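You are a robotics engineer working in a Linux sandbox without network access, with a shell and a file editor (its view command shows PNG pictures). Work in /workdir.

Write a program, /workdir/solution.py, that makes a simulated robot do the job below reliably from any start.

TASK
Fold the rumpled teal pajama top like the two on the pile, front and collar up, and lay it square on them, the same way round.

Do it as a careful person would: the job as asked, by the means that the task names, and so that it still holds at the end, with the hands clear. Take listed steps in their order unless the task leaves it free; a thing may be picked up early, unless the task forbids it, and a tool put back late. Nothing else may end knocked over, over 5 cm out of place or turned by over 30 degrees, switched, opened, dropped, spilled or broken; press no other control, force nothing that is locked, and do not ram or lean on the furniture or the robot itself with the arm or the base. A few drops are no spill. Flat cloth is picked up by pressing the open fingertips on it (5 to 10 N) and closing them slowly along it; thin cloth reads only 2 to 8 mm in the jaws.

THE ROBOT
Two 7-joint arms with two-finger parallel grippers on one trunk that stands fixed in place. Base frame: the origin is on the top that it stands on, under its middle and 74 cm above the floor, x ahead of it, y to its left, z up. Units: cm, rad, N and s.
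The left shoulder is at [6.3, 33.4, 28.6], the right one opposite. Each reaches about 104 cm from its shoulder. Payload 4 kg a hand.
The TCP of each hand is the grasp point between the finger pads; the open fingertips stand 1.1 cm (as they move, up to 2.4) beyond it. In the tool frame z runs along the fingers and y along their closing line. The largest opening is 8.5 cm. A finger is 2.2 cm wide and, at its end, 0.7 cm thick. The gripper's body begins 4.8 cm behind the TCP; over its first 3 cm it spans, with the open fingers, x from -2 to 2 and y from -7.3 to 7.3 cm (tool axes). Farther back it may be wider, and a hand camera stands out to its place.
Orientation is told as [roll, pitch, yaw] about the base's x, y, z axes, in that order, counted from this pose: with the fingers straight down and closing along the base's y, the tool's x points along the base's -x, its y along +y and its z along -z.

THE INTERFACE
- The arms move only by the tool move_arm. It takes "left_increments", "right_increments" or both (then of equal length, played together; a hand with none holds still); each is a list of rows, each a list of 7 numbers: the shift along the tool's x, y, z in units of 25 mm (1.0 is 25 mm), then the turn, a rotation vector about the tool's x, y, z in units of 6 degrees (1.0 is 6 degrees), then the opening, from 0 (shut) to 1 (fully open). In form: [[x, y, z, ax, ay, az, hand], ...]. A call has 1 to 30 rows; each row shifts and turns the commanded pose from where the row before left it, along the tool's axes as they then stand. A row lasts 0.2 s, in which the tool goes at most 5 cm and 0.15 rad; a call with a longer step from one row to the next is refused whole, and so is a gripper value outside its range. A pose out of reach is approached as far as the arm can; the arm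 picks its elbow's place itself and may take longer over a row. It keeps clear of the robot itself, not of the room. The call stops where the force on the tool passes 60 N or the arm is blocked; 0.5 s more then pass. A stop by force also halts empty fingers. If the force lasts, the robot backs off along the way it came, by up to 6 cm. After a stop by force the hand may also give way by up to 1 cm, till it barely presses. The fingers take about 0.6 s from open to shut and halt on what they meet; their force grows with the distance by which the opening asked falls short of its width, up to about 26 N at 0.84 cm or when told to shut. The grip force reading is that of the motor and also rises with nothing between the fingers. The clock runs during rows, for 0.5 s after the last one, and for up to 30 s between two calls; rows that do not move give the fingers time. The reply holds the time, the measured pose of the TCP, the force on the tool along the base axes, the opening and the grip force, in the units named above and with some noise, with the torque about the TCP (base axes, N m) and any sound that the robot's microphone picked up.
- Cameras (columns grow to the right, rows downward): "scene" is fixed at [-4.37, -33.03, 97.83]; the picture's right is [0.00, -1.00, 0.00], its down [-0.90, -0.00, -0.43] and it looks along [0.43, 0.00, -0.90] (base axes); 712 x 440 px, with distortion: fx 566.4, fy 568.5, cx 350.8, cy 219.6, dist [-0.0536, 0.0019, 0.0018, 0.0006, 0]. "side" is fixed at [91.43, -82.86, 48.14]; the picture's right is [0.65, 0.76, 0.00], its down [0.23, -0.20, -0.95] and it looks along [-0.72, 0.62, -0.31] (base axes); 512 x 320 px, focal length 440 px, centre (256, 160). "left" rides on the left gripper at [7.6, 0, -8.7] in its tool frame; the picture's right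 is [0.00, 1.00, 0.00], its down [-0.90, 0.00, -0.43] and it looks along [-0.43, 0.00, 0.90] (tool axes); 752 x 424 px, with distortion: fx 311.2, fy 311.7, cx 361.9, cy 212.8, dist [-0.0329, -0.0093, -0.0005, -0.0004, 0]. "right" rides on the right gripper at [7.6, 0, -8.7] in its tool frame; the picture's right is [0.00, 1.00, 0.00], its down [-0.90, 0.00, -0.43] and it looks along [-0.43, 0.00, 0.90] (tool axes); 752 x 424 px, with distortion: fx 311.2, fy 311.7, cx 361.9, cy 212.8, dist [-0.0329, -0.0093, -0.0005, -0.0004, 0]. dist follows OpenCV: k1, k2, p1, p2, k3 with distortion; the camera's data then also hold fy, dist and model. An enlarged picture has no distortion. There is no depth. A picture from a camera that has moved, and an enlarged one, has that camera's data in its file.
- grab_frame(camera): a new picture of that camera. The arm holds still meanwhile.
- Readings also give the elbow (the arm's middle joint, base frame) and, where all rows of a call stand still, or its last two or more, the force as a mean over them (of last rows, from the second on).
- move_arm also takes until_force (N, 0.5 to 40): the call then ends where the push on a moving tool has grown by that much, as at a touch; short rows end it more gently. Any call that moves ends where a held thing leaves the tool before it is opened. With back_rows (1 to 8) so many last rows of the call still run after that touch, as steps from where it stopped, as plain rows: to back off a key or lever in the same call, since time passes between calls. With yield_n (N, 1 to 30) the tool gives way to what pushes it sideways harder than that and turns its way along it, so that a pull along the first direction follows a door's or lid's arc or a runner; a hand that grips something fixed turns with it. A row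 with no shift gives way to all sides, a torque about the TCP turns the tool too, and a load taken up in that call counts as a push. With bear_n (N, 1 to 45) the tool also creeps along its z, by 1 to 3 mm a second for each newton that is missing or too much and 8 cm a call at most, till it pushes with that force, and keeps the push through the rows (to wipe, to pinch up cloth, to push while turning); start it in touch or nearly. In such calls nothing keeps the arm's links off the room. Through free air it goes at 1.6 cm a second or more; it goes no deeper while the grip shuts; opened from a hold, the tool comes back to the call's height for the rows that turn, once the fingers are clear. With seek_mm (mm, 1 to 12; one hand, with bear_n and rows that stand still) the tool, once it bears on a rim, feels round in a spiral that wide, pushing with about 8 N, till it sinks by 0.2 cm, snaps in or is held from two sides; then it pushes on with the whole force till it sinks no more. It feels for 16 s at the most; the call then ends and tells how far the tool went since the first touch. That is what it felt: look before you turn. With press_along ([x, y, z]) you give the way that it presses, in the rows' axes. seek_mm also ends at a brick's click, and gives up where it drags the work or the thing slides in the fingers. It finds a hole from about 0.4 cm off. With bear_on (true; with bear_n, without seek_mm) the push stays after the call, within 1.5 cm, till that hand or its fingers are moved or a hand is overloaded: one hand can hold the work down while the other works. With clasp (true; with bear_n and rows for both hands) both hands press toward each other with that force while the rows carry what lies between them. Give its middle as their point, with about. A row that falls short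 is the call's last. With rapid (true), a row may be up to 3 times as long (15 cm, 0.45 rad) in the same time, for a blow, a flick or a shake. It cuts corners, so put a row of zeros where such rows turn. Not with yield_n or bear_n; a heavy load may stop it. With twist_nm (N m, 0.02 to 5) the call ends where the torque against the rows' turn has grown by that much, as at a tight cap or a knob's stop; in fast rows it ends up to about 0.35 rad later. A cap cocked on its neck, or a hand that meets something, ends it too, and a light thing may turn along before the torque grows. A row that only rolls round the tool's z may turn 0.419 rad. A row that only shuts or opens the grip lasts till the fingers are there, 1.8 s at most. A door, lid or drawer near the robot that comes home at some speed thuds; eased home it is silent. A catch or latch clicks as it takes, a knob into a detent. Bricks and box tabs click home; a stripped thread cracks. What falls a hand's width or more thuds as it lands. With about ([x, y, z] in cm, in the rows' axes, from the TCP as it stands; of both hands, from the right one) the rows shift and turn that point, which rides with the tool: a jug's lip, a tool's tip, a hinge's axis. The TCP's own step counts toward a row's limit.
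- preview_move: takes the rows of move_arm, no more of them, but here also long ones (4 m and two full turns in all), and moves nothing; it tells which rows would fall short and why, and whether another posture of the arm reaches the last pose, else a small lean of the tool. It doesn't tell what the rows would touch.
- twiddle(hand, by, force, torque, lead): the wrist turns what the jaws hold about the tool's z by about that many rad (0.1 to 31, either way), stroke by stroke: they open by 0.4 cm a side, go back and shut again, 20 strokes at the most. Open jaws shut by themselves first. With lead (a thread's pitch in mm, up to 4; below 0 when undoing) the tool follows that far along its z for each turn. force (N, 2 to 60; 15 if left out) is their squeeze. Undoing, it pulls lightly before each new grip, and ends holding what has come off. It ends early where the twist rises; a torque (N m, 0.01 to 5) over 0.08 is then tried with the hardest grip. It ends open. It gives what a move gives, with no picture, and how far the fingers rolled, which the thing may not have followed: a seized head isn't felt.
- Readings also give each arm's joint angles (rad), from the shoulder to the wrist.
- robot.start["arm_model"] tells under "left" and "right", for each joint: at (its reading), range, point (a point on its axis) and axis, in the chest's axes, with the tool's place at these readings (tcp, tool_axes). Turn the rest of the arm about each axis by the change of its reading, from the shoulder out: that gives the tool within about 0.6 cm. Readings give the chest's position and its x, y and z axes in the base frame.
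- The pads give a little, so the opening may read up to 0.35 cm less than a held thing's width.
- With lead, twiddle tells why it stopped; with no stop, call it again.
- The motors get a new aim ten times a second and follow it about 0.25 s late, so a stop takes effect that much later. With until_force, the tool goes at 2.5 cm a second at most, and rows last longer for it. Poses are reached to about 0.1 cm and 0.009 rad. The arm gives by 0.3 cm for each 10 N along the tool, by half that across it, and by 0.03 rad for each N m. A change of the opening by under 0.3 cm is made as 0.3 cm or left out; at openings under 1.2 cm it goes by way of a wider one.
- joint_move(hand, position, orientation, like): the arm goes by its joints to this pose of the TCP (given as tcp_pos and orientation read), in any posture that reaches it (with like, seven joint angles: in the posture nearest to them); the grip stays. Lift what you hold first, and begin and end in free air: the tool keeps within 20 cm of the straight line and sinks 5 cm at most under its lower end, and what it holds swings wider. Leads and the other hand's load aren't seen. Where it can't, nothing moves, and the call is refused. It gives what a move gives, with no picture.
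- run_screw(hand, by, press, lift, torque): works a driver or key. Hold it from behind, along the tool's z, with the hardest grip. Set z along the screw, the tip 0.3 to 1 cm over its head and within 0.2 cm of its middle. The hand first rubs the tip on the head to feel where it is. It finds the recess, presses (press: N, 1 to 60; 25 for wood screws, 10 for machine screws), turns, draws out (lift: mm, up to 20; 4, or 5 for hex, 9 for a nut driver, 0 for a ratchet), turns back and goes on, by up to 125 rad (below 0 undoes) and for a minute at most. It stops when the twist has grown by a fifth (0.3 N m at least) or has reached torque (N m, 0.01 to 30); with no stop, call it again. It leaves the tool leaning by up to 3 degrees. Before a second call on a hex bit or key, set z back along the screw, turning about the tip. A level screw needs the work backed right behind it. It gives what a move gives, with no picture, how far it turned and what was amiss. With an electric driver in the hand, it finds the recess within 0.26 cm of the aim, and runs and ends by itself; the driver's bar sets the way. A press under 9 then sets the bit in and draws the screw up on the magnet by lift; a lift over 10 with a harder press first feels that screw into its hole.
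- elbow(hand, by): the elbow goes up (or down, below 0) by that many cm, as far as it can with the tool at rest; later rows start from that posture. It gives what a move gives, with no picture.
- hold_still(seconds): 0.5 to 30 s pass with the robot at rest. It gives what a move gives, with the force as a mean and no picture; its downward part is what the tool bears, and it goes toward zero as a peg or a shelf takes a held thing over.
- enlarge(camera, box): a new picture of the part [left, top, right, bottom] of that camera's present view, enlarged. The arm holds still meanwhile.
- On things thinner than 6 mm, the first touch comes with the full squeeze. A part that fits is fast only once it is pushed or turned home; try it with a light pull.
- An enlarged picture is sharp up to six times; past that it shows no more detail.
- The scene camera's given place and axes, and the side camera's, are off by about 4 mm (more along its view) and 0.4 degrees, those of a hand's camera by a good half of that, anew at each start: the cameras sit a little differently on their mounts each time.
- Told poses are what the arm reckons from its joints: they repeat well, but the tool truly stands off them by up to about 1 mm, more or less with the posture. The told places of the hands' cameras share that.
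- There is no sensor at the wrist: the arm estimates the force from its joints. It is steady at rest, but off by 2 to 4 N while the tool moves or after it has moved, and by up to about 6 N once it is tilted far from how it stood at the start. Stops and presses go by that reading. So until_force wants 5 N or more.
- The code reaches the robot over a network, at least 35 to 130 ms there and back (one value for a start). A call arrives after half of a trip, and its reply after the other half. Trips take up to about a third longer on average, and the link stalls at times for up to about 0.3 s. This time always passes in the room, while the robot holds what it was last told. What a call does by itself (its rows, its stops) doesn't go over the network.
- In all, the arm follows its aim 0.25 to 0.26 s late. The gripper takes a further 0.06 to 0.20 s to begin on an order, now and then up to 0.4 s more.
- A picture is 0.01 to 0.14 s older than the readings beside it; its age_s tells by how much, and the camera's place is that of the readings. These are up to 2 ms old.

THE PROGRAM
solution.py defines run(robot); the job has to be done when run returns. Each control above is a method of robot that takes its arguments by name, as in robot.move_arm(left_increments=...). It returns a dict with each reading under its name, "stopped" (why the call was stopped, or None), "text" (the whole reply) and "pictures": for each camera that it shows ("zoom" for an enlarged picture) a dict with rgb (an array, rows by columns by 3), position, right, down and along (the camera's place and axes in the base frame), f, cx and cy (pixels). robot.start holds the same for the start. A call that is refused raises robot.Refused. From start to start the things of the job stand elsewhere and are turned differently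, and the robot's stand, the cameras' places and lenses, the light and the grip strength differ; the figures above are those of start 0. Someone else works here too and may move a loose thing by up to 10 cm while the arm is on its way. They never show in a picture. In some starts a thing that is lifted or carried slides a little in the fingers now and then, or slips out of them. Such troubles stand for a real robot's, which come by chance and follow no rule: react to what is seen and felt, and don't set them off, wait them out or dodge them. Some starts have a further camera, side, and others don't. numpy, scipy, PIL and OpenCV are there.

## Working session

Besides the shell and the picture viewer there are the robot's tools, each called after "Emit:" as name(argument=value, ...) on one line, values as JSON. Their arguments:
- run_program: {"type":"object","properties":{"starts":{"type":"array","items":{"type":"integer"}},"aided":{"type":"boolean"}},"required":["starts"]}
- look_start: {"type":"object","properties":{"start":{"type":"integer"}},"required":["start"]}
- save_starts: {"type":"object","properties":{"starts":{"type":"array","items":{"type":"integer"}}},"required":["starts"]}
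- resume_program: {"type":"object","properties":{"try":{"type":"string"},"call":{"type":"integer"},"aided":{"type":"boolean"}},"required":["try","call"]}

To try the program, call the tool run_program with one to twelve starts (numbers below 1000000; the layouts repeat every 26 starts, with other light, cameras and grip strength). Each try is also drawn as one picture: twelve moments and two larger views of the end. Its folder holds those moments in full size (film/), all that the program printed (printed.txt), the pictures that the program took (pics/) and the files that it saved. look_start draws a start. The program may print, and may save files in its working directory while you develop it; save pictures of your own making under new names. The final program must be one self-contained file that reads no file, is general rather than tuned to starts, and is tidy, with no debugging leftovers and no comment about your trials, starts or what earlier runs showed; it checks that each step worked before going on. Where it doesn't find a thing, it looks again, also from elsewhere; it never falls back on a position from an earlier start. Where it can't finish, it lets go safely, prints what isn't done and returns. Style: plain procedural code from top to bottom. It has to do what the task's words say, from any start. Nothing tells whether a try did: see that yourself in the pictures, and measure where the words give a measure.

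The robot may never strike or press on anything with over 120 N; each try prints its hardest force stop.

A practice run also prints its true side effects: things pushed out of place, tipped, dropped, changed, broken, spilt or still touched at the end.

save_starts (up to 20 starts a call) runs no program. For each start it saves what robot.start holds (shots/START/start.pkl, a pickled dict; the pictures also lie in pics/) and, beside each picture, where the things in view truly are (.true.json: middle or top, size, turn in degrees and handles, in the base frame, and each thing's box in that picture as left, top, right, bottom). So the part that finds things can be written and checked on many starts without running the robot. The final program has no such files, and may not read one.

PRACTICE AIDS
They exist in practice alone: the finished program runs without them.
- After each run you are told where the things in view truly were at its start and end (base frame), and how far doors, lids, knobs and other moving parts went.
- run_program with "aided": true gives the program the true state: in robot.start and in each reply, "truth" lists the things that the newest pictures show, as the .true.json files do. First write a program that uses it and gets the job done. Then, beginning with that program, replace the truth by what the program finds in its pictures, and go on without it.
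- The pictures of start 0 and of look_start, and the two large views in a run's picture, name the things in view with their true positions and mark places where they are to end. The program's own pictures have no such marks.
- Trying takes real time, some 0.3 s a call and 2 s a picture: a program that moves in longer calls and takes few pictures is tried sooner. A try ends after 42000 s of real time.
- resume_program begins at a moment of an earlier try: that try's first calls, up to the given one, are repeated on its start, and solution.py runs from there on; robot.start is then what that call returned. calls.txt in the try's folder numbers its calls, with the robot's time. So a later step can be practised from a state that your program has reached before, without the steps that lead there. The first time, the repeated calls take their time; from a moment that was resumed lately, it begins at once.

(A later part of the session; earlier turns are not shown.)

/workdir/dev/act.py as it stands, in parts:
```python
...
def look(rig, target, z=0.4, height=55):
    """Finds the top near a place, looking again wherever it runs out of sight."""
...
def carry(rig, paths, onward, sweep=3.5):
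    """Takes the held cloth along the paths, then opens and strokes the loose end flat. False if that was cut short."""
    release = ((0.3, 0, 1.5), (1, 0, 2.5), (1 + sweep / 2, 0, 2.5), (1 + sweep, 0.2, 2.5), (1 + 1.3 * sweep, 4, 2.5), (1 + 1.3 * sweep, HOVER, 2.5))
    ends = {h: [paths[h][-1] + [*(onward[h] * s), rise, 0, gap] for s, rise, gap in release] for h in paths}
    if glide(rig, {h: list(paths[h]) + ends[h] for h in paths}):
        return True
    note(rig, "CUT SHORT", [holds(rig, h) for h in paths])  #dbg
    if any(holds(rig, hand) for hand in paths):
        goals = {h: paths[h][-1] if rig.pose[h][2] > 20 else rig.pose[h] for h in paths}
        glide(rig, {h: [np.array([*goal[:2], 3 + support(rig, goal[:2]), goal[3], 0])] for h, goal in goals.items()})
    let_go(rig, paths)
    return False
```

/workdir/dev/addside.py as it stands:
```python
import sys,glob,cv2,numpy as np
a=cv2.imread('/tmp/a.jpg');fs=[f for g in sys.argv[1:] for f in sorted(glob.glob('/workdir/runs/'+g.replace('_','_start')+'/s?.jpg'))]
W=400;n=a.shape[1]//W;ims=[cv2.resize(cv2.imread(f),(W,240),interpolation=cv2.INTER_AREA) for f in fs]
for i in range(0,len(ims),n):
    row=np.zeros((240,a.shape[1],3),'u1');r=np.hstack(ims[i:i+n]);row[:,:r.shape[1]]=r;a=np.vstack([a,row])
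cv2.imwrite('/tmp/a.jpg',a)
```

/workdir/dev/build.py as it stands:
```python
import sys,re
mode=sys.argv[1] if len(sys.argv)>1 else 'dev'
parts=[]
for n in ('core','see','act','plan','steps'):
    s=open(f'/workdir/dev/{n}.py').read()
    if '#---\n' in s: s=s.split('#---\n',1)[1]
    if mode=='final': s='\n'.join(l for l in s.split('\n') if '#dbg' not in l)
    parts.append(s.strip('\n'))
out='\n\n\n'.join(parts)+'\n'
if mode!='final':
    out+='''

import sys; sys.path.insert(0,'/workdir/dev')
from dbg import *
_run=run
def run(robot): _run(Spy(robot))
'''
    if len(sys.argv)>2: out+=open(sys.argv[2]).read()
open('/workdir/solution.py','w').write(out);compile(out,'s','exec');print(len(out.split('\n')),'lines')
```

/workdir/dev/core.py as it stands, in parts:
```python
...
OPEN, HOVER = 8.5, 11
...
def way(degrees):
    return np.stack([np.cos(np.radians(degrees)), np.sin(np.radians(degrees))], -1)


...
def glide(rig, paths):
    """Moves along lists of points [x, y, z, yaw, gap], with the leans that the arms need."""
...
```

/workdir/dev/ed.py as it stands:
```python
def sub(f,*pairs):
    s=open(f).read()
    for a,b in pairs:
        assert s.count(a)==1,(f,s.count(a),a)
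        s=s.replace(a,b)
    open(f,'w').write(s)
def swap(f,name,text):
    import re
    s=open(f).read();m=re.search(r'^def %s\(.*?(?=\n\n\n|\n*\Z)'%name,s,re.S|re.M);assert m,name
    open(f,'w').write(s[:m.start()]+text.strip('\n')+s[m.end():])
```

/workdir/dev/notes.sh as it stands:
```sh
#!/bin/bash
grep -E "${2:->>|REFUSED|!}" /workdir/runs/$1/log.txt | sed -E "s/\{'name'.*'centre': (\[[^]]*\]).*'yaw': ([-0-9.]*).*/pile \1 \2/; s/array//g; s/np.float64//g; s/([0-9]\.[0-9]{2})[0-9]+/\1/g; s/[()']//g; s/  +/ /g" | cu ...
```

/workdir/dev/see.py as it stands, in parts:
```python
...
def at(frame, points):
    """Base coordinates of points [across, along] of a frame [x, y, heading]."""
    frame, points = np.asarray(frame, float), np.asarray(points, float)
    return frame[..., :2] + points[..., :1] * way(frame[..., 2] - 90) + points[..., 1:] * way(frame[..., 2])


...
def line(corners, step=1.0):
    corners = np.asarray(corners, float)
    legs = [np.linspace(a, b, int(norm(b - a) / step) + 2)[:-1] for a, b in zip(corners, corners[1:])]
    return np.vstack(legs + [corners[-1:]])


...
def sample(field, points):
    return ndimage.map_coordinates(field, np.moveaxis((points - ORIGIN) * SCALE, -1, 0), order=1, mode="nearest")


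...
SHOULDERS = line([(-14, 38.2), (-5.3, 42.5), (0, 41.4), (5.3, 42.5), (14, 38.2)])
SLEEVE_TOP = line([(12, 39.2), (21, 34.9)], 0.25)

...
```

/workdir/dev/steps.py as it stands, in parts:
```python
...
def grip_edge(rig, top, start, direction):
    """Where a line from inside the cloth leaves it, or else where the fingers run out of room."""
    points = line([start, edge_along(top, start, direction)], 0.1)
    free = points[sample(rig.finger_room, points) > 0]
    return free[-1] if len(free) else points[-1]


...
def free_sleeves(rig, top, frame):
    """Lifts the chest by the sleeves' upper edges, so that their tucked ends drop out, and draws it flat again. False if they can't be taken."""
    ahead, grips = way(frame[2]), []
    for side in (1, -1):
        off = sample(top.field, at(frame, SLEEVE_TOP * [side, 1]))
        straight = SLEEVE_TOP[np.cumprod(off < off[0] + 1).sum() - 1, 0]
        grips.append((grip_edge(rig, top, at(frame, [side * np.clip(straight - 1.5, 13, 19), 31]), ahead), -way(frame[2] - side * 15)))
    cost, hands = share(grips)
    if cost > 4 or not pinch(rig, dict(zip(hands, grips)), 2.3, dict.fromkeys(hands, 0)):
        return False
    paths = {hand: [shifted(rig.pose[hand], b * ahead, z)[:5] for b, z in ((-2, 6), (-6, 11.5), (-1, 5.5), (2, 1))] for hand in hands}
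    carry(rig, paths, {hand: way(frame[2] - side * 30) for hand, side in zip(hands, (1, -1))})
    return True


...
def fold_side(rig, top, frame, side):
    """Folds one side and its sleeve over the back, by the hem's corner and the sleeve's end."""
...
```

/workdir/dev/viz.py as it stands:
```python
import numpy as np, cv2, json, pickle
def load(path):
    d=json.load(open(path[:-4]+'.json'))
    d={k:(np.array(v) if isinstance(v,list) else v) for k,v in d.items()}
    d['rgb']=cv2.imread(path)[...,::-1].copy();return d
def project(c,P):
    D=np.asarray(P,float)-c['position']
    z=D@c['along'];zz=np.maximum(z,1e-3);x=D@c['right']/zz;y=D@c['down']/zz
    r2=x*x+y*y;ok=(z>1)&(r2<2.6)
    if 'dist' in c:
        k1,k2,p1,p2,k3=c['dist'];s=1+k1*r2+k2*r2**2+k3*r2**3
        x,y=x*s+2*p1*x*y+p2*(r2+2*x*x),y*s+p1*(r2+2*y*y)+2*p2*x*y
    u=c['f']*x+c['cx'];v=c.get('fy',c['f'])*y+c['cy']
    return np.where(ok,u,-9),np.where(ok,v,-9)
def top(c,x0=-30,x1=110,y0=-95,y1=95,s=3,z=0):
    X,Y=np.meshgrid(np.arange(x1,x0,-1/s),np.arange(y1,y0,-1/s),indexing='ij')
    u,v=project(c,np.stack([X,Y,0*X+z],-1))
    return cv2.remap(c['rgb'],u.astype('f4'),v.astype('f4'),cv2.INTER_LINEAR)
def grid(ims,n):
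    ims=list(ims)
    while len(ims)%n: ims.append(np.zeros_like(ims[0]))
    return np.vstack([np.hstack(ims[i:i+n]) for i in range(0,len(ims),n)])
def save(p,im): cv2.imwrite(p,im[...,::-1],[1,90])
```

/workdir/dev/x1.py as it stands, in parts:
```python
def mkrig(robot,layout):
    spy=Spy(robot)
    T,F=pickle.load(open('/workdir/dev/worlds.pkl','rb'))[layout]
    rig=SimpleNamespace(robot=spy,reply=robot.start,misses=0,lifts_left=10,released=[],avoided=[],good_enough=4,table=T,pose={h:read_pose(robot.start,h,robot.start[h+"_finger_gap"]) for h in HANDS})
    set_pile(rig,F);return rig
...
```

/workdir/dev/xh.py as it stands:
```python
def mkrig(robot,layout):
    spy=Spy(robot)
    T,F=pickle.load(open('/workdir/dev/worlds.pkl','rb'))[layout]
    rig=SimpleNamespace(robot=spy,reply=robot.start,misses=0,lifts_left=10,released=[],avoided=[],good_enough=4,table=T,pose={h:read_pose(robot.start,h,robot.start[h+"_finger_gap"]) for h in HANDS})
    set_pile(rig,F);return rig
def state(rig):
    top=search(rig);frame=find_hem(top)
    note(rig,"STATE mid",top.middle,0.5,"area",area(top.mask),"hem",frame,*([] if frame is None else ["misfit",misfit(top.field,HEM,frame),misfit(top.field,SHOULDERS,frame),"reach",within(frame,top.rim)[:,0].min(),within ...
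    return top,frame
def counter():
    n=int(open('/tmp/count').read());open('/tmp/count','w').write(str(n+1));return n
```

View /tmp/a.jpg

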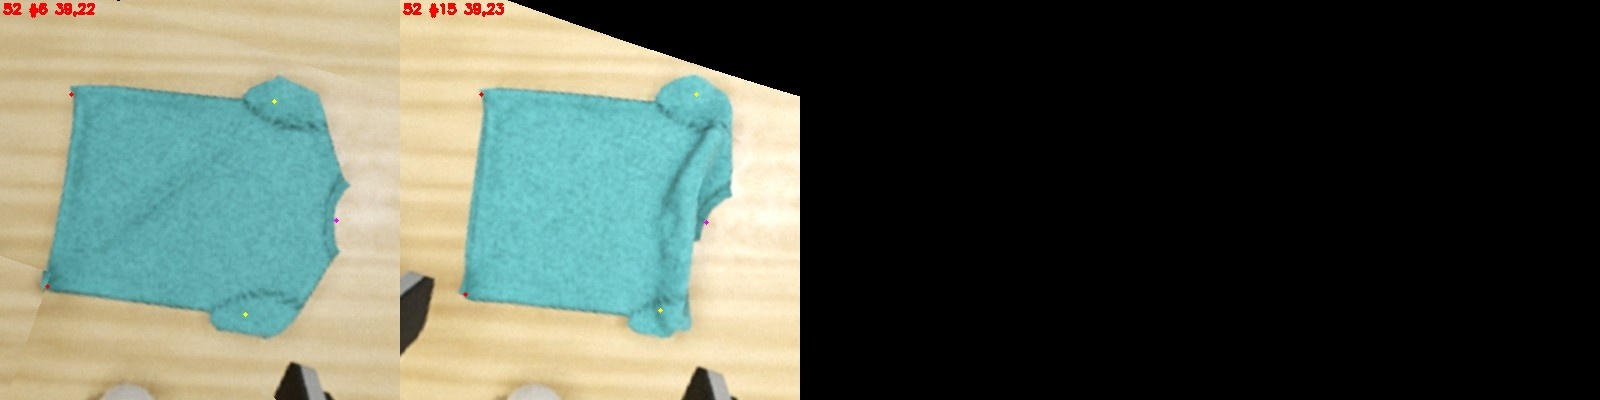

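```bash
cd /workdir/dev; tail -32 ../runs/028_start52/log.txt | cut -c1-220; grep -A12 -m1 "^#9 " ../runs/025_start52/log.txt | cut -c1-200;  grep -A14 -m1 "^#9 " ../runs/027_start52/log.txt | cut -c1-200
```

```text
#1 joint_move t=284.3 (+3.6, 0 rows) real 3s 
     l [34.04, 23.63, 44.68] [ -0.  15. 162.] F [0.7, -0.3, -2.7] gap 8.53 0.0 q [ 0.3 -0.2 -0.   1.6 -0.   1.5  0. ]
#2 move_arm t=285.3 (+1.0, 2 rows) real 1s 
     l [34.03, 23.67, 44.68] [ -0.  15. 162.] F [0.7, -0.2, -2.6] gap 8.53 0.2 q [ 0.3 -0.2 -0.   1.6 -0.   1.5  0. ]
#3 pic p01 left [[26.0, 44.9, 1.0], [54.8, 41.2, 0.2], [53.8, 10.9, 0.9], [21.9, 15.2, 0.1]] neck [35.9, 1.6, 0.2] open 0.9 top 3.0
#4 joint_move t=288.9 (+3.6, 0 rows) real 3s 
     l [22.09, 47.08, 45.03] [   0.   11. -139.] F [2.2, -1.4, -0.7] gap 8.48 0.0 q [-0.7 -0.4  0.   1.7 -0.   1.6  0. ]
#5 move_arm t=289.9 (+1.0, 2 rows) real 1s 
     l [22.12, 47.08, 45.04] [   0.   11. -139.] F [2.3, -1.4, -0.6] gap 8.53 0.1 q [-0.7 -0.4  0.   1.7 -0.   1.6  0. ]
#6 pic p02 left [[26.0, 44.9, 1.0], [54.8, 41.2, 0.2], [53.8, 10.9, 0.9], [21.9, 15.2, 0.1]] neck [35.9, 1.6, 0.2] open 0.9 top 3.0
>> STATE mid [38.62 22.27] 0.5 area 1374.11 hem [ 41.27  42.9  261.98] misfit 0.3844591 0.2354244 reach -20.82 18.45
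#7 joint_move t=293.6 (+3.7, 0 rows) real 3s 
     l [18.98, 15.24, 13.53] [ -0.  -9. 158.] F [3.9, -0.8, -1.4] gap 8.48 0.0 q [ 0.3  0.3 -0.7  2.3  0.1  0.8 -0.7]
#8 joint_move t=298.3 (+4.7, 0 rows) real 4s 
     r [54.57, 4.9, 13.34] [   0.    0. -173.] F [-0.6, -2.6, 0.1] gap 2.52 0.0 q [ 0.7  0.9  0.1  1.1 -0.1  1.2 -0.5]
#9 move_arm t=300.2 (+1.9, 6 rows) real 12s 
     l [18.97, 15.23, 2.83] [  0.  -9. 158.] F [-0.1, 2.7, 8.5] gap 2.99 0.4 q [ 0.6  0.6 -0.4  2.4  0.4  0.3 -0.9]
     r [54.62, 4.98, 2.65] [  -0.    0. -172.] F [-0.7, -0.6, 4.5] gap 2.99 0.6 q [ 0.7  1.   0.1  1.2 -0.1  1.  -0.5]
#10 move_arm t=301.2 (+1.0, 2 rows) real 15s 
     l [19.55, 16.48, 2.89] [  0.  -8. 157.] F [-1.3, 0.4, 9.2] gap 0.52 12.4 q [ 0.5  0.6 -0.4  2.5  0.5  0.3 -0.9]
     r [54.48, 6.41, 2.72] [  -0.    0. -172.] F [1.4, -3.2, 1.5] gap 0.29 26.7 q [ 0.7  1.   0.1  1.1 -0.1  1.  -0.5]
#11 move_arm t=305.0 (+3.8, 15 rows) real 41s 
     l [15.52, 10.37, 14.59] [  0.   0. 158.] F [2.2, 1.2, -0.9] gap 2.52 0.1 q [ 0.7  0.2 -0.5  2.3  0.1  0.7 -0.9]
     r [56.29, -0.72, 14.52] [  -0.   -0. -172.] F [0.6, -0.7, -0.5] gap 2.47 0.1 q [ 0.6  0.8  0.1  1.1 -0.1  1.2 -0.4]
#12 joint_move t=310.2 (+5.2, 0 rows) real 4s 
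     r [30.01, -61.63, 34.24] [ -0.  15. 130.] F [1.0, -0.4, -2.2] gap 2.47 0.0 q [-0.9 -0.  -0.   1.8 -0.   1.1  0. ]
#13 joint_move t=313.7 (+3.5, 0 rows) real 3s 
     l [33.73, 23.95, 44.7] [  0.  14. 162.] F [0.5, -1.8, 0.4] gap 2.52 0.0 q [ 0.3 -0.2  0.   1.6  0.   1.5  0. ]
#14 move_arm t=315.3 (+1.6, 2 rows) real 1s 
     l [33.73, 23.9, 44.68] [  0.  14. 162.] F [0.2, -1.3, 0.3] gap 8.53 0.1 q [ 0.3 -0.2  0.   1.6  0.   1.5  0. ]
#15 pic p03 left [[24.8, 43.2, 0.9], [54.9, 40.8, 0.2], [54.8, 8.5, 0.1], [22.4, 13.9, 0.1]] neck [35.7, 7.0, 0.6] open 0.81 top 3.8
>> STATE mid [39.07 23.49] 0.5 area 1229.0 hem [ 40.5   42.22 263.26] misfit 0.3173975 3.287189 reach -21.03 18.48
#9 move_arm t=300.7 (+1.8, 6 rows) real 12s 
     l [19.74, 10.11, 2.64] [ -0.  -0. 158.] F [-0.5, 1.4, 7.3] gap 3.04 0.6 q [ 0.9  0.6 -0.2  2.4  0.5  0.2 -1.1]
     r [54.78, 5.21, 2.66] [   0.    0. -172.] F [-0.6, -1.8, 4.8] gap 2.99 0.1 q [ 0.7  1.   0.   1.1 -0.   1.  -0.5]
#10 move_arm t=301.7 (+1.0, 2 rows) real 17s 
     l [20.3, 11.24, 2.72] [  0.  -0. 158.] F [-0.7, -1.7, 9.2] gap 0.31 26.6 q [ 0.9  0.5 -0.2  2.5  0.5  0.2 -1.1]
     r [54.67, 6.67, 2.72] [  -0.    0. -172.] F [0.4, -3.7, 4.0] gap 0.23 27.4 q [ 0.7  1.   0.   1.1 -0.   1.  -0.5]
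#11 move_arm t=306.2 (+4.5, 15 rows) real 38s 
     l [16.69, 5.05, 14.46] [  0.  -0. 158.] F [1.7, 0.5, -0.8] gap 2.52 0.2 q [ 0.9  0.3 -0.4  2.2  0.2  0.7 -1. ]
     r [56.47, -0.42, 14.38] [  -0.   -0. -172.] F [-0.6, -0.1, -0.1] gap 2.55 0.1 q [ 0.6  0.8  0.   1.1 -0.   1.2 -0.4]
#12 joint_move t=311.3 (+5.1, 0 rows) real 4s 
     r [30.03, -61.67, 34.22] [  0.  15. 130.] F [0.9, -1.4, -1.5] gap 2.55 0.2 q [-0.9 -0.  -0.1  1.8 -0.   1.1  0. ]
#13 joint_move t=315.0 (+3.7, 0 rows) real 3s 
     l [33.67, 23.96, 44.69] [  0.  15. 162.] F [-0.1, -2.0, -3.0] gap 2.52 0.1 q [ 0.3 -0.2 -0.   1.6 -0.   1.5  0. ]
#9 move_arm t=300.2 (+1.8, 6 rows) real 10s 
     l [18.57, 15.2, 2.76] [ -0. -12. 158.] F [1.0, 1.9, 6.1] gap 2.99 0.3 q [ 0.6  0.6 -0.3  2.4  0.2  0.4 -0.7]
     r [54.8, 5.18, 2.65] [  -0.    0. -172.] F [-0.4, -0.6, 4.0] gap 2.99 0.0 q [ 0.7  1.   0.   1.1 -0.   1.  -0.5]
#10 move_arm t=302.2 (+2.0, 2 rows) real 22s 
     l [19.22, 16.6, 2.81] [  0. -12. 158.] F [-0.3, 2.6, 6.8] gap 0.31 27.0 q [ 0.5  0.6 -0.3  2.4  0.3  0.3 -0.7]
     r [54.64, 6.6, 2.72] [   0.   -0. -172.] F [0.8, -3.8, 3.0] gap 0.23 26.7 q [ 0.7  1.   0.   1.1 -0.   1.  -0.5]
#11 move_arm t=306.7 (+4.5, 18 rows) real 50s 
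     l [14.84, 8.33, 14.71] [ -0.   0. 158.] F [2.8, 0.8, -1.5] gap 2.52 0.1 q [ 1.   0.2 -0.3  2.3  0.1  0.7 -0.9]
     r [56.22, -2.5, 14.54] [   0.    0. -172.] F [0.9, -0.6, -2.6] gap 2.55 0.1 q [ 0.6  0.8  0.   1.2 -0.   1.2 -0.4]
#12 joint_move t=311.6 (+4.9, 0 rows) real 4s 
     r [30.02, -61.69, 34.23] [ -0.  15. 130.] F [-0.2, 0.2, 0.6] gap 2.55 0.2 q [-0.9 -0.  -0.   1.8 -0.   1.1  0. ]
#13 joint_move t=315.1 (+3.5, 0 rows) real 3s 
     l [33.66, 23.93, 44.7] [  0.  14. 162.] F [0.2, -2.8, -2.2] gap 2.52 0.1 q [ 0.3 -0.2 -0.   1.6 -0.   1.5  0. ]
#14 move_arm t=316.5 (+1.4, 2 rows) real 2s 
     l [33.66, 23.92, 44.68] [  0.  14. 162.] F [0.0, -2.8, -2.2] gap 8.48 0.1 q [ 0.3 -0.2 -0.   1.6 -0.   1.5  0. ]
```

```bash
cd /workdir/dev; cat > /tmp/e.py <<'E'
from ed import *
sub('steps.py',('''        off = sample(top.field, at(frame, SLEEVE_TOP * [side, 1]))
        straight = SLEEVE_TOP[np.cumprod(off < off[0] + 1).sum() - 1, 0]
        grips.append((grip_edge(rig, top, at(frame, [side * np.clip(straight - 1.5, 13, 19), 31]), ahead), -way(frame[2] - side * 15)))
''','''        edge, out = at(frame, SLEEVE_TOP * [side, 1]), way(frame[2] - side * 15)
        on_cloth = np.cumprod(sample(top.field, edge - 2 * out) < 0).sum()
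        grips.append((grip_edge(rig, top, edge[max(on_cloth - 7, 0)] - 2 * out, out), -out))
'''),('((-2, 6), (-6, 11.5), (-1, 5.5), (2, 1))','((-2, 7), (-6, 13), (-1, 6), (2, 1))'))
sub('see.py',('line([(12, 39.2), (21, 34.9)], 0.25)','line([(13, 38.7), (20, 35.4)], 0.25)'))
E
PYTHONPATH=. python3 /tmp/e.py; python3 build.py dev x1.py
```

```text
1224 lines
```

Emit:
resume_program(try="023_start52", call=87, aided=true)

```text
start 52: the program crashed; ended at 373 s after 36 calls; force stops 0; side effects: none; picture: runs/029_start52/film.png
truly, at the start (base frame, cm): teal pajama top middle [30.4, -25.7, 2.2], its own corners (two of the hem, then the upper outer ends) [[31.8, -31.1, 0.3], [29.9, -25.2, 0.2], [37.1, -23.6, 0.1], [18.3, -28.0, 0.2]], the middle of its top edge [27.8, -20.6, 0.2], 22% lying open; folded pajama top middle [57.7, -26.4, 3.1], turned 1.0 degrees; folded pajama top middle [57.6, -25.6, 1.0], turned -1.0 degrees
truly, at the end (base frame, cm): teal pajama top middle [37.5, 18.9, 0.5], its own corners (two of the hem, then the upper outer ends) [[24.9, 42.1, 0.9], [54.8, 39.8, 0.2], [58.0, 7.1, 1.1], [15.0, 9.7, 0.3]], the middle of its top edge [35.3, 0.7, 0.2], 93% lying open
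Traceback (most recent call last):
  File "solution.py", line 1217, in run
    if shorter_sleeve(top,frame)>21.5: break
       ~~~~~~~~~~~~~~^^^^^^^^^^^
  File "solution.py", line 480, in shorter_sleeve
    across = within(frame, top.rim)[:, 0]
             ~~~~~~^^^^^^^^^^^^^^^^
  File "solution.py", line 236, in within
    return (points - frame[:2]) @ np.transpose([way(frame[2] - 90), way(frame[2])])
                     ~~~~~^^^^
TypeError: 'NoneType' object is not subscriptable
```

```bash
cd /workdir/dev; cat > res.sh <<'E'
#!/bin/bash
python3 seq.py 4 400 30 "$@"; python3 addside.py "${@%%:*}"
for g in "$@"; do g=${g%%:*}; for d in /workdir/runs/${g/_/_start}; do ./notes.sh $(basename $d); grep pic $d/log.txt | sed -E 's/(#[0-9]+).*open(.*) top(.*)/\1\2\3/' | tr '\n' ' '; echo; done; done
E
chmod +x res.sh; ./res.sh 029_52
```

```text
>> STATE mid [38.61 22.28] 0.5 area 1374.22 hem [ 41.24 42.89 262.03] misfit 0.38 0.22 reach -20.82 18.35
>> STATE mid [38.3 21.61] 0.5 area 1424.89 hem [ 41.18 42.59 262.28] misfit 0.39 0.34 reach -21.45 21.14
>> STATE mid [38.18 20.54] 0.5 area 1400.0 hem [ 40.5 41.23 263.23] misfit 0.32 1.24 reach -23.03 22.99
#3 0.9 3.0 #6 0.9 3.0 #15 0.93 3.2 #18 0.93 3.2 #22 0.93 3.2 #31 0.93 2.8 #35 0.93 2.8 
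```

View /tmp/a.jpg

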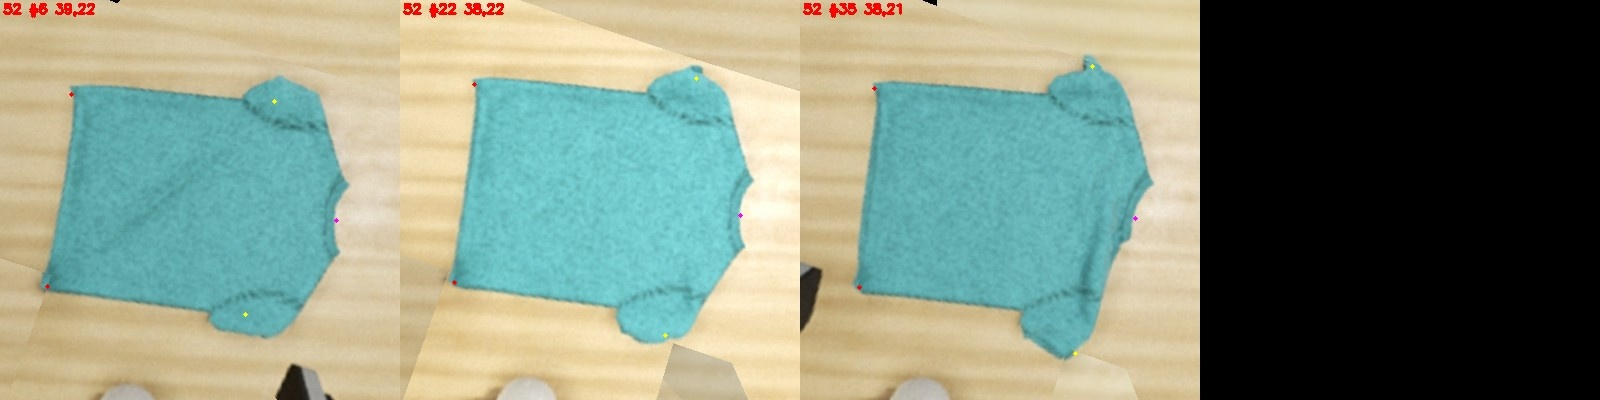

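```bash
cd /workdir/dev; sed -i 's/line(\[(13, 38.7), (20, 35.4)\], 0.25)/line([(13, 38.7), (18, 36.3)], 0.25)/' see.py; sed -i 's/>21.5: break/>20: break/' x1.py; python3 build.py dev x1.py
```

```text
1224 lines
```

Emit:
resume_program(try="023_start52", call=87, aided=true)

```text
start 52: the program crashed; ended at 368 s after 36 calls; force stops 0; side effects: none; picture: runs/030_start52/film.png
truly, at the start (base frame, cm): teal pajama top middle [30.4, -25.7, 2.2], its own corners (two of the hem, then the upper outer ends) [[31.8, -31.1, 0.3], [29.9, -25.2, 0.2], [37.1, -23.6, 0.1], [18.3, -28.0, 0.2]], the middle of its top edge [27.8, -20.6, 0.2], 22% lying open; folded pajama top middle [57.7, -26.4, 3.1], turned 1.0 degrees; folded pajama top middle [57.6, -25.6, 1.0], turned -1.0 degrees
truly, at the end (base frame, cm): teal pajama top middle [47.9, 16.2, 1.1], its own corners (two of the hem, then the upper outer ends) [[51.8, 30.9, 0.9], [54.3, 40.9, 0.2], [57.9, 9.1, 1.5], [57.2, -1.3, 0.4]], the middle of its top edge [35.7, 1.2, 0.2], 46% lying open
Traceback (most recent call last):
  File "solution.py", line 1221, in run
    side_pic(rig,'s1',stack)
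    ~~~~~~~~^^^^^^^^^^^^^^^^
  File "solution.py", line 1205, in side_pic
    hand=min(HANDS,key=lambda h:norm(SHOULDER[h][:2]-p[:2]))
  File "solution.py", line 1205, in <lambda>
    hand=min(HANDS,key=lambda h:norm(SHOULDER[h][:2]-p[:2]))
                                                     ~^^^^
TypeError: 'NoneType' object is not subscriptable
```

```bash
cd /workdir/dev; ./res.sh 030_52
```

```text
>> STATE mid [38.61 22.28] 0.5 area 1374.22 hem [ 41.24 42.89 262.03] misfit 0.38 0.22 reach -20.82 18.35
>> STATE mid [38.08 21.55] 0.5 area 1446.0 hem [ 41.17 42.71 262.2 ] misfit 0.39 0.31 reach -23.04 23.72
>> side 1 14.3 2.2 20.65 30.77 -32.08
>> FOLDED mid [48.21 15.97] 0.6 [1] [ 40.51 40.75 266.33] [ -5.92 -8.34 -10.89 -12.54 -14.68] [-0.02 0.08 -0.24]
#3 0.9 3.0 #6 0.9 3.0 #15 0.95 2.9 #18 0.95 2.9 #22 0.95 2.9 #31 0.46 4.6 #35 0.46 4.6 
```

View /tmp/a.jpg

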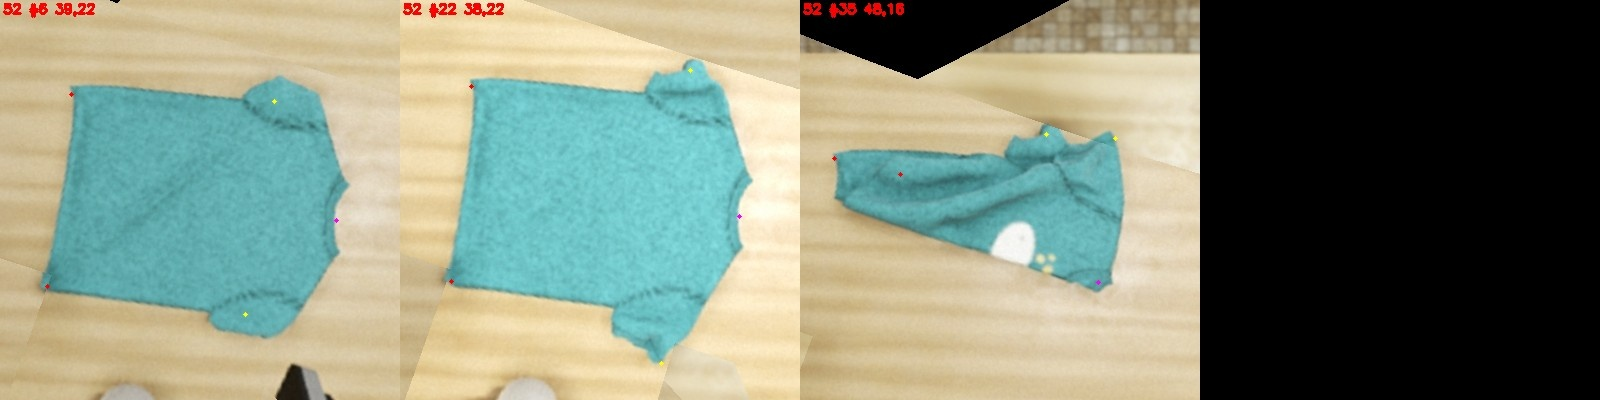

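```bash
cd /workdir/dev; grep -A26 ">> side" ../runs/030_start52/log.txt | cut -c1-260
```

```text
>> side 1 14.3 2.2 20.65 30.77 -32.08
#23 joint_move t=335.3 (+2.7, 0 rows) real 2s 
     r [15.55, 15.64, 13.35] [   0.    0. -129.] F [0.7, -2.0, 0.0] gap 8.48 0.1 q [ 1.4  0.6  0.   1.6 -0.   0.9 -0.5]
#24 joint_move t=338.2 (+2.9, 0 rows) real 3s 
     l [25.28, 42.92, 13.55] [  0. -15. -97.] F [0.5, 0.9, 0.0] gap 8.53 0.0 q [-1.1  0.3 -0.4  2.3 -0.1  0.8 -0.7]
#25 move_arm t=340.0 (+1.8, 6 rows) real 8s 
     l [25.26, 42.93, 2.78] [  0. -15. -97.] F [0.8, 0.6, 7.5] gap 2.99 0.8 q [-1.   0.6 -0.3  2.4 -0.   0.3 -0.7]
     r [15.53, 15.65, 2.58] [   0.    0. -129.] F [1.1, -0.7, 4.4] gap 3.04 0.1 q [ 1.4  0.8  0.   1.7 -0.   0.7 -0.5]
#26 move_arm t=341.0 (+1.0, 2 rows) real 11s 
     l [26.72, 42.71, 2.82] [  0. -15. -97.] F [-1.8, 1.5, 5.8] gap 0.23 26.7 q [-0.9  0.6 -0.3  2.4 -0.1  0.3 -0.7]
     r [16.58, 14.85, 2.64] [   0.    0. -129.] F [-1.0, -0.8, 3.7] gap 0.23 26.8 q [ 1.4  0.8  0.   1.7 -0.   0.7 -0.5]
#27 move_arm t=345.9 (+4.9, 21 rows) real 56s 
     l [41.73, 40.18, 14.74] [  0.   0. -97.] F [0.0, 0.8, -1.3] gap 2.52 0.0 q [-0.2  0.3 -0.   2.   0.   0.8 -1.2]
     r [43.3, 10.68, 14.91] [  0.   0. -66.] F [0.7, -0.1, -2.8] gap 2.52 0.1 q [ 0.7  0.8 -0.3  1.2  0.2  1.2  1. ]
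#28 joint_move t=351.2 (+5.3, 0 rows) real 31s 
     r [30.04, -61.69, 34.31] [  0.  15. 130.] F [-0.8, -0.4, -1.9] gap 2.52 0.2 q [-0.9 -0.  -0.   1.8  0.   1.1  0. ]
#29 joint_move t=355.6 (+4.4, 0 rows) real 4s 
     l [33.55, 23.41, 44.69] [ -0.  14. 161.] F [1.4, -0.1, -2.2] gap 2.52 0.0 q [ 0.3 -0.2 -0.1  1.6 -0.   1.5  0. ]
#30 move_arm t=357.3 (+1.7, 2 rows) real 2s 
     l [33.57, 23.42, 44.68] [ -0.  14. 161.] F [1.2, 0.1, -2.0] gap 8.53 0.1 q [ 0.3 -0.2 -0.1  1.6 -0.   1.5  0. ]
#31 pic p06 left [[51.8, 30.9, 0.9], [54.3, 40.9, 0.2], [57.9, 9.1, 1.5], [57.2, -1.3, 0.4]] neck [35.7, 1.2, 0.2] open 0.46 top 4.6
#32 joint_move t=361.7 (+4.4, 0 rows) real 4s 
     l [29.99, 61.67, 34.27] [  -0.   15. -130.] F [3.1, 0.4, 0.0] gap 8.53 0.1 q [-0.9 -0.  -0.   1.8  0.   1.1  0. ]
#33 joint_move t=366.2 (+4.5, 0 rows) real 4s 
     r [52.29, -7.85, 44.67] [  -0.   15. -152.] F [0.7, -1.2, 0.2] gap 2.52 0.0 q [ 0.5  0.3 -0.   1.   0.   1.5 -0. ]
#34 move_arm t=367.8 (+1.6, 2 rows) real 1s 
     r [52.29, -7.84, 44.65] [  -0.   15. -152.] F [0.6, -1.2, 0.1] gap 8.53 0.0 q [ 0.5  0.3 -0.   1.   0.   1.5 -0. ]
```

```bash
cd /workdir/dev; ls ../runs/030_start52/film; python3 -c "
import cv2,glob,numpy as np
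fs=sorted(glob.glob('/workdir/runs/030_start52/film/*'));print([cv2.imread(f).shape for f in fs][:3])"
```

```text
00_281s.png
01_281s.png
02_299s.png
03_299s.png
04_317s.png
05_317s.png
06_335s.png
07_335s.png
08_356s.png
09_356s.png
10_368s.png
11_368s.png
[(400, 640, 3), (400, 640, 3), (400, 640, 3)]
```

View /workdir/runs/030_start52/film.png

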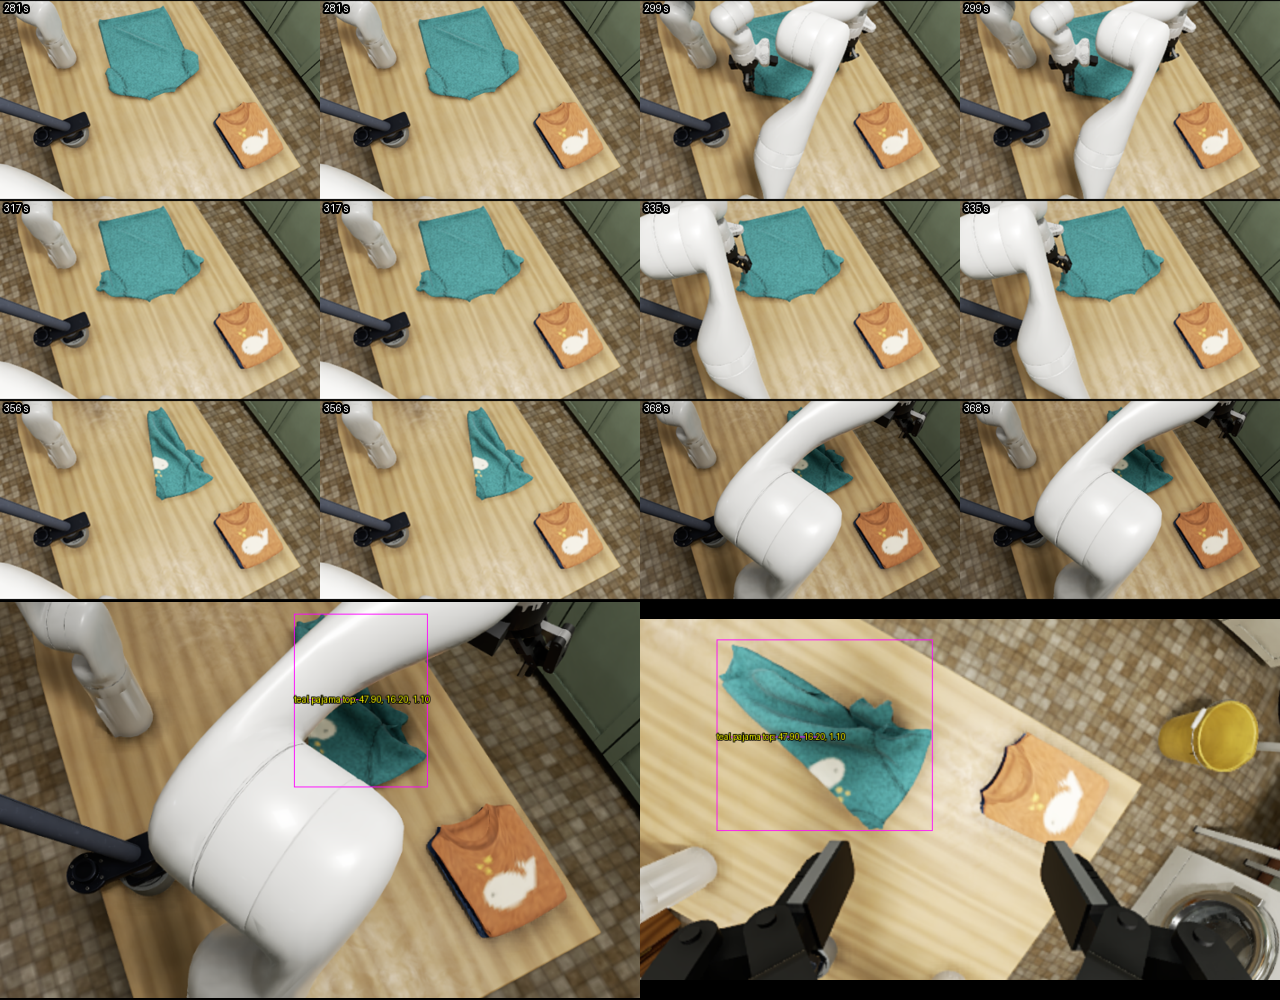

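```bash
cd /workdir/dev; sed -i 's/(1 + 1.3 \* sweep, 4, 2.5), (1 + 1.3 \* sweep, HOVER, 2.5))/(1 + 1.3 * sweep, 4, 3.5), (1 + 1.3 * sweep, HOVER, 4.5))/' act.py; sed -i 's/^    side_pic(rig,.s1.,stack)/    if stack is None: return\n&/' x1.py; python3 build.py dev x1.py
```

```text
1225 lines
```

Emit:
resume_program(try="023_start52", call=87, aided=true)

```text
start 52: the program ran to its end; ended at 392 s after 44 calls; force stops 0; side effects: none; picture: runs/031_start52/film.png
truly, at the start (base frame, cm): teal pajama top middle [30.4, -25.7, 2.2], its own corners (two of the hem, then the upper outer ends) [[31.8, -31.1, 0.3], [29.9, -25.2, 0.2], [37.1, -23.6, 0.1], [18.3, -28.0, 0.2]], the middle of its top edge [27.8, -20.6, 0.2], 22% lying open; folded pajama top middle [57.7, -26.4, 3.1], turned 1.0 degrees; folded pajama top middle [57.6, -25.6, 1.0], turned -1.0 degrees
truly, at the end (base frame, cm): teal pajama top middle [38.0, 17.5, 0.9], its own corners (two of the hem, then the upper outer ends) [[41.3, 39.2, 0.7], [43.8, 32.3, 1.1], [45.3, -0.5, 2.2], [41.3, 9.0, 1.2]], the middle of its top edge [35.7, 1.2, 0.2], 47% lying open
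```

```bash
cd /workdir/dev; ./res.sh 031_52
```

```text
>> STATE mid [38.62 22.27] 0.5 area 1373.56 hem [ 41.29 42.87 261.83] misfit 0.38 0.25 reach -20.88 18.34
>> STATE mid [38.26 21.64] 0.5 area 1432.44 hem [ 41.02 42.76 262.47] misfit 0.37 0.39 reach -21.85 20.7
>> side 1 14.4 2.2 18.52 29.8 -7.52
>> FOLDED mid [42.14 21.31] 0.6 [1] [ 40.88 42.85 262.85] [-0.44 -0.69 -0.6 -0.51 -0.08] [ 0. 0.16 -0.01]
>> side -1 13.1 2.2 19.17 31.63 14.32
>> FOLDED mid [38.32 19.14] 0.6 [1, -1] [ 41.49 41.67 262.45] [-0.02 -0.26 -0.12 -0.3 -2.42] [ 2.1 -2.04 -1.74 0.13 -4.07]
#3 0.9 3.0 #6 0.9 3.0 #15 0.94 3.5 #18 0.94 3.5 #22 0.94 3.5 #31 0.73 3.2 #34 0.73 3.2 #43 0.47 3.5 
```

View /tmp/a.jpg

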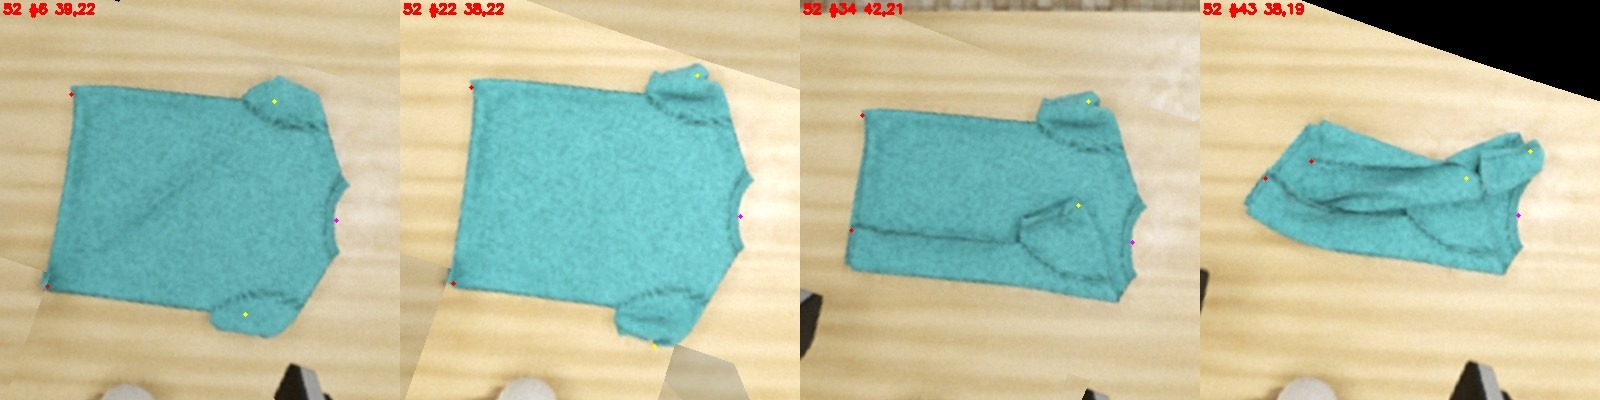

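```bash
cd /workdir/dev; tail -13 ../runs/031_start52/calls.txt | tr '\n' ';'; grep -A16 ">> side -1" ../runs/031_start52/log.txt | cut -c1-160; sed -n '/^def side_pic/,/^def run/p' x1.py | head -n -1 >> xh.py; cp x1.py x_full.py; cat xh.py > x2.py; cat >> x2.py <<'E'
N=[0]
def shot(rig):
    N[0]+=1
    cv2.imwrite('s%d.jpg'%N[0],rig.robot._r.enlarge(camera='right',box=[210,230,520,423])['pictures']['zoom']['rgb'][...,::-1])
def carry(rig, paths, onward, sweep=3.5):
    release = ((0.3, 0, 1.5), (1, 0, 2.5), (1 + sweep / 2, 0, 2.5), (1 + sweep, 0.2, 2.5), (1 + 1.3 * sweep, 4, 3.5), (1 + 1.3 * sweep, HOVER, 4.5))
    ends = {h: [paths[h][-1] + [*(onward[h] * s), rise, 0, gap] for s, rise, gap in release] for h in paths}
    shot(rig)
    glide(rig,{h:paths[h][:3] for h in paths});shot(rig)
    glide(rig,{h:paths[h][3:] for h in paths});shot(rig)
    for a,b in ((0,2),(2,4),(4,5),(5,6)):
        glide(rig,{h:ends[h][a:b] for h in paths});shot(rig)
def run(robot):
    rig=mkrig(robot,0);rig.expected=np.array([42.,21])
    top=look(rig,rig.expected,0.6)
    fold_side(rig,top,np.array([40.88,42.85,262.85]),-1)
E
python3 build.py dev x2.py
```

```text
119 358.4 s grab_frame;120 361.5 s joint_move;121 362.5 s move_arm;122 362.6 s grab_frame;123 367.6 s joint_move;124 372.8 s joint_move;125 374.7 s move_arm;126 375.7 s move_arm;127 379.2 s move_arm;128 386.2 s joint_move;129 390.5 s joint_move;130 392.0 s move_arm;131 392.1 s grab_frame;>> side -1 13.1 2.2 19.17 31.63 14.32
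#35 joint_move t=367.6 (+5.1, 0 rows) real 4s 
     l [55.08, 38.83, 13.35] [  0.   0. -97.] F [1.3, -2.0, -0.4] gap 8.53 0.1 q [-0.1  0.6  0.   1.6 -0.   0.9 -1.3]
#36 joint_move t=372.8 (+5.2, 0 rows) real 4s 
     r [57.43, 9.31, 13.34] [ -0.   0. -83.] F [0.5, -2.1, 0.0] gap 4.55 0.1 q [ 0.8  1.   0.3  0.8 -0.3  1.4  1.1]
#37 move_arm t=374.7 (+1.9, 6 rows) real 7s 
     l [55.1, 38.84, 2.55] [ -0.   0. -97.] F [1.5, -1.4, 5.0] gap 2.99 0.9 q [-0.1  0.8  0.   1.7 -0.   0.7 -1.3]
     r [57.51, 9.31, 2.68] [  0.   0. -83.] F [0.8, -3.1, 5.1] gap 3.04 0.8 q [ 0.8  1.1  0.3  0.9 -0.3  1.2  1.2]
#38 move_arm t=375.7 (+1.0, 2 rows) real 11s 
     l [53.76, 38.96, 2.66] [  0.   0. -97.] F [3.3, -1.6, 3.7] gap 0.16 26.3 q [-0.1  0.8  0.   1.7 -0.   0.6 -1.3]
     r [56.11, 9.08, 2.66] [  0.   0. -83.] F [1.9, -0.7, 5.8] gap 0.23 26.6 q [ 0.8  1.1  0.3  1.  -0.3  1.1  1.2]
#39 move_arm t=379.2 (+3.5, 14 rows) real 37s 
     l [40.9, 40.56, 14.74] [  0.   0. -97.] F [1.4, -2.1, -1.3] gap 4.47 0.0 q [-0.2  0.3  0.   2.  -0.   0.8 -1.2]
     r [32.12, 11.57, 14.82] [   0.    0. -112.] F [0.0, 0.6, -0.1] gap 4.52 0.1 q [ 1.4  0.7  0.5  1.5 -0.4  1.1  0.5]
#40 joint_move t=386.2 (+7.0, 0 rows) real 26s 
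     r [30.0, -61.6, 34.2] [  0.  15. 130.] F [0.2, -0.2, -1.0] gap 4.52 0.1 q [-0.9 -0.   0.   1.8  0.   1.1 -0. ]
#41 joint_move t=390.5 (+4.3, 0 rows) real 4s 
1226 lines
```

Emit:
resume_program(try="031_start52", call=122, aided=true)

```text
start 52: the program ran to its end; ended at 393 s after 23 calls; force stops 0; side effects: pajama top is still touched; picture: runs/032_start52/film.png
truly, at the start (base frame, cm): teal pajama top middle [30.4, -25.7, 2.2], its own corners (two of the hem, then the upper outer ends) [[31.8, -31.1, 0.3], [29.9, -25.2, 0.2], [37.1, -23.6, 0.1], [18.3, -28.0, 0.2]], the middle of its top edge [27.8, -20.6, 0.2], 22% lying open; folded pajama top middle [57.7, -26.4, 3.1], turned 1.0 degrees; folded pajama top middle [57.6, -25.6, 1.0], turned -1.0 degrees
truly, at the end (base frame, cm): teal pajama top middle [37.5, 20.8, 1.6], its own corners (two of the hem, then the upper outer ends) [[37.9, 43.5, 0.8], [44.1, 41.7, 1.2], [34.4, 8.4, 12.3], [40.6, 9.4, 1.9]], the middle of its top edge [35.7, 1.2, 0.2], 49% lying open
```

```bash
cd /workdir/dev; python3 -c "
import cv2,numpy as np
cv2.imwrite('/tmp/a.jpg',np.zeros((2,1600,3),'u1'))"; python3 addside.py 032_52
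```

```text
(no output)
```

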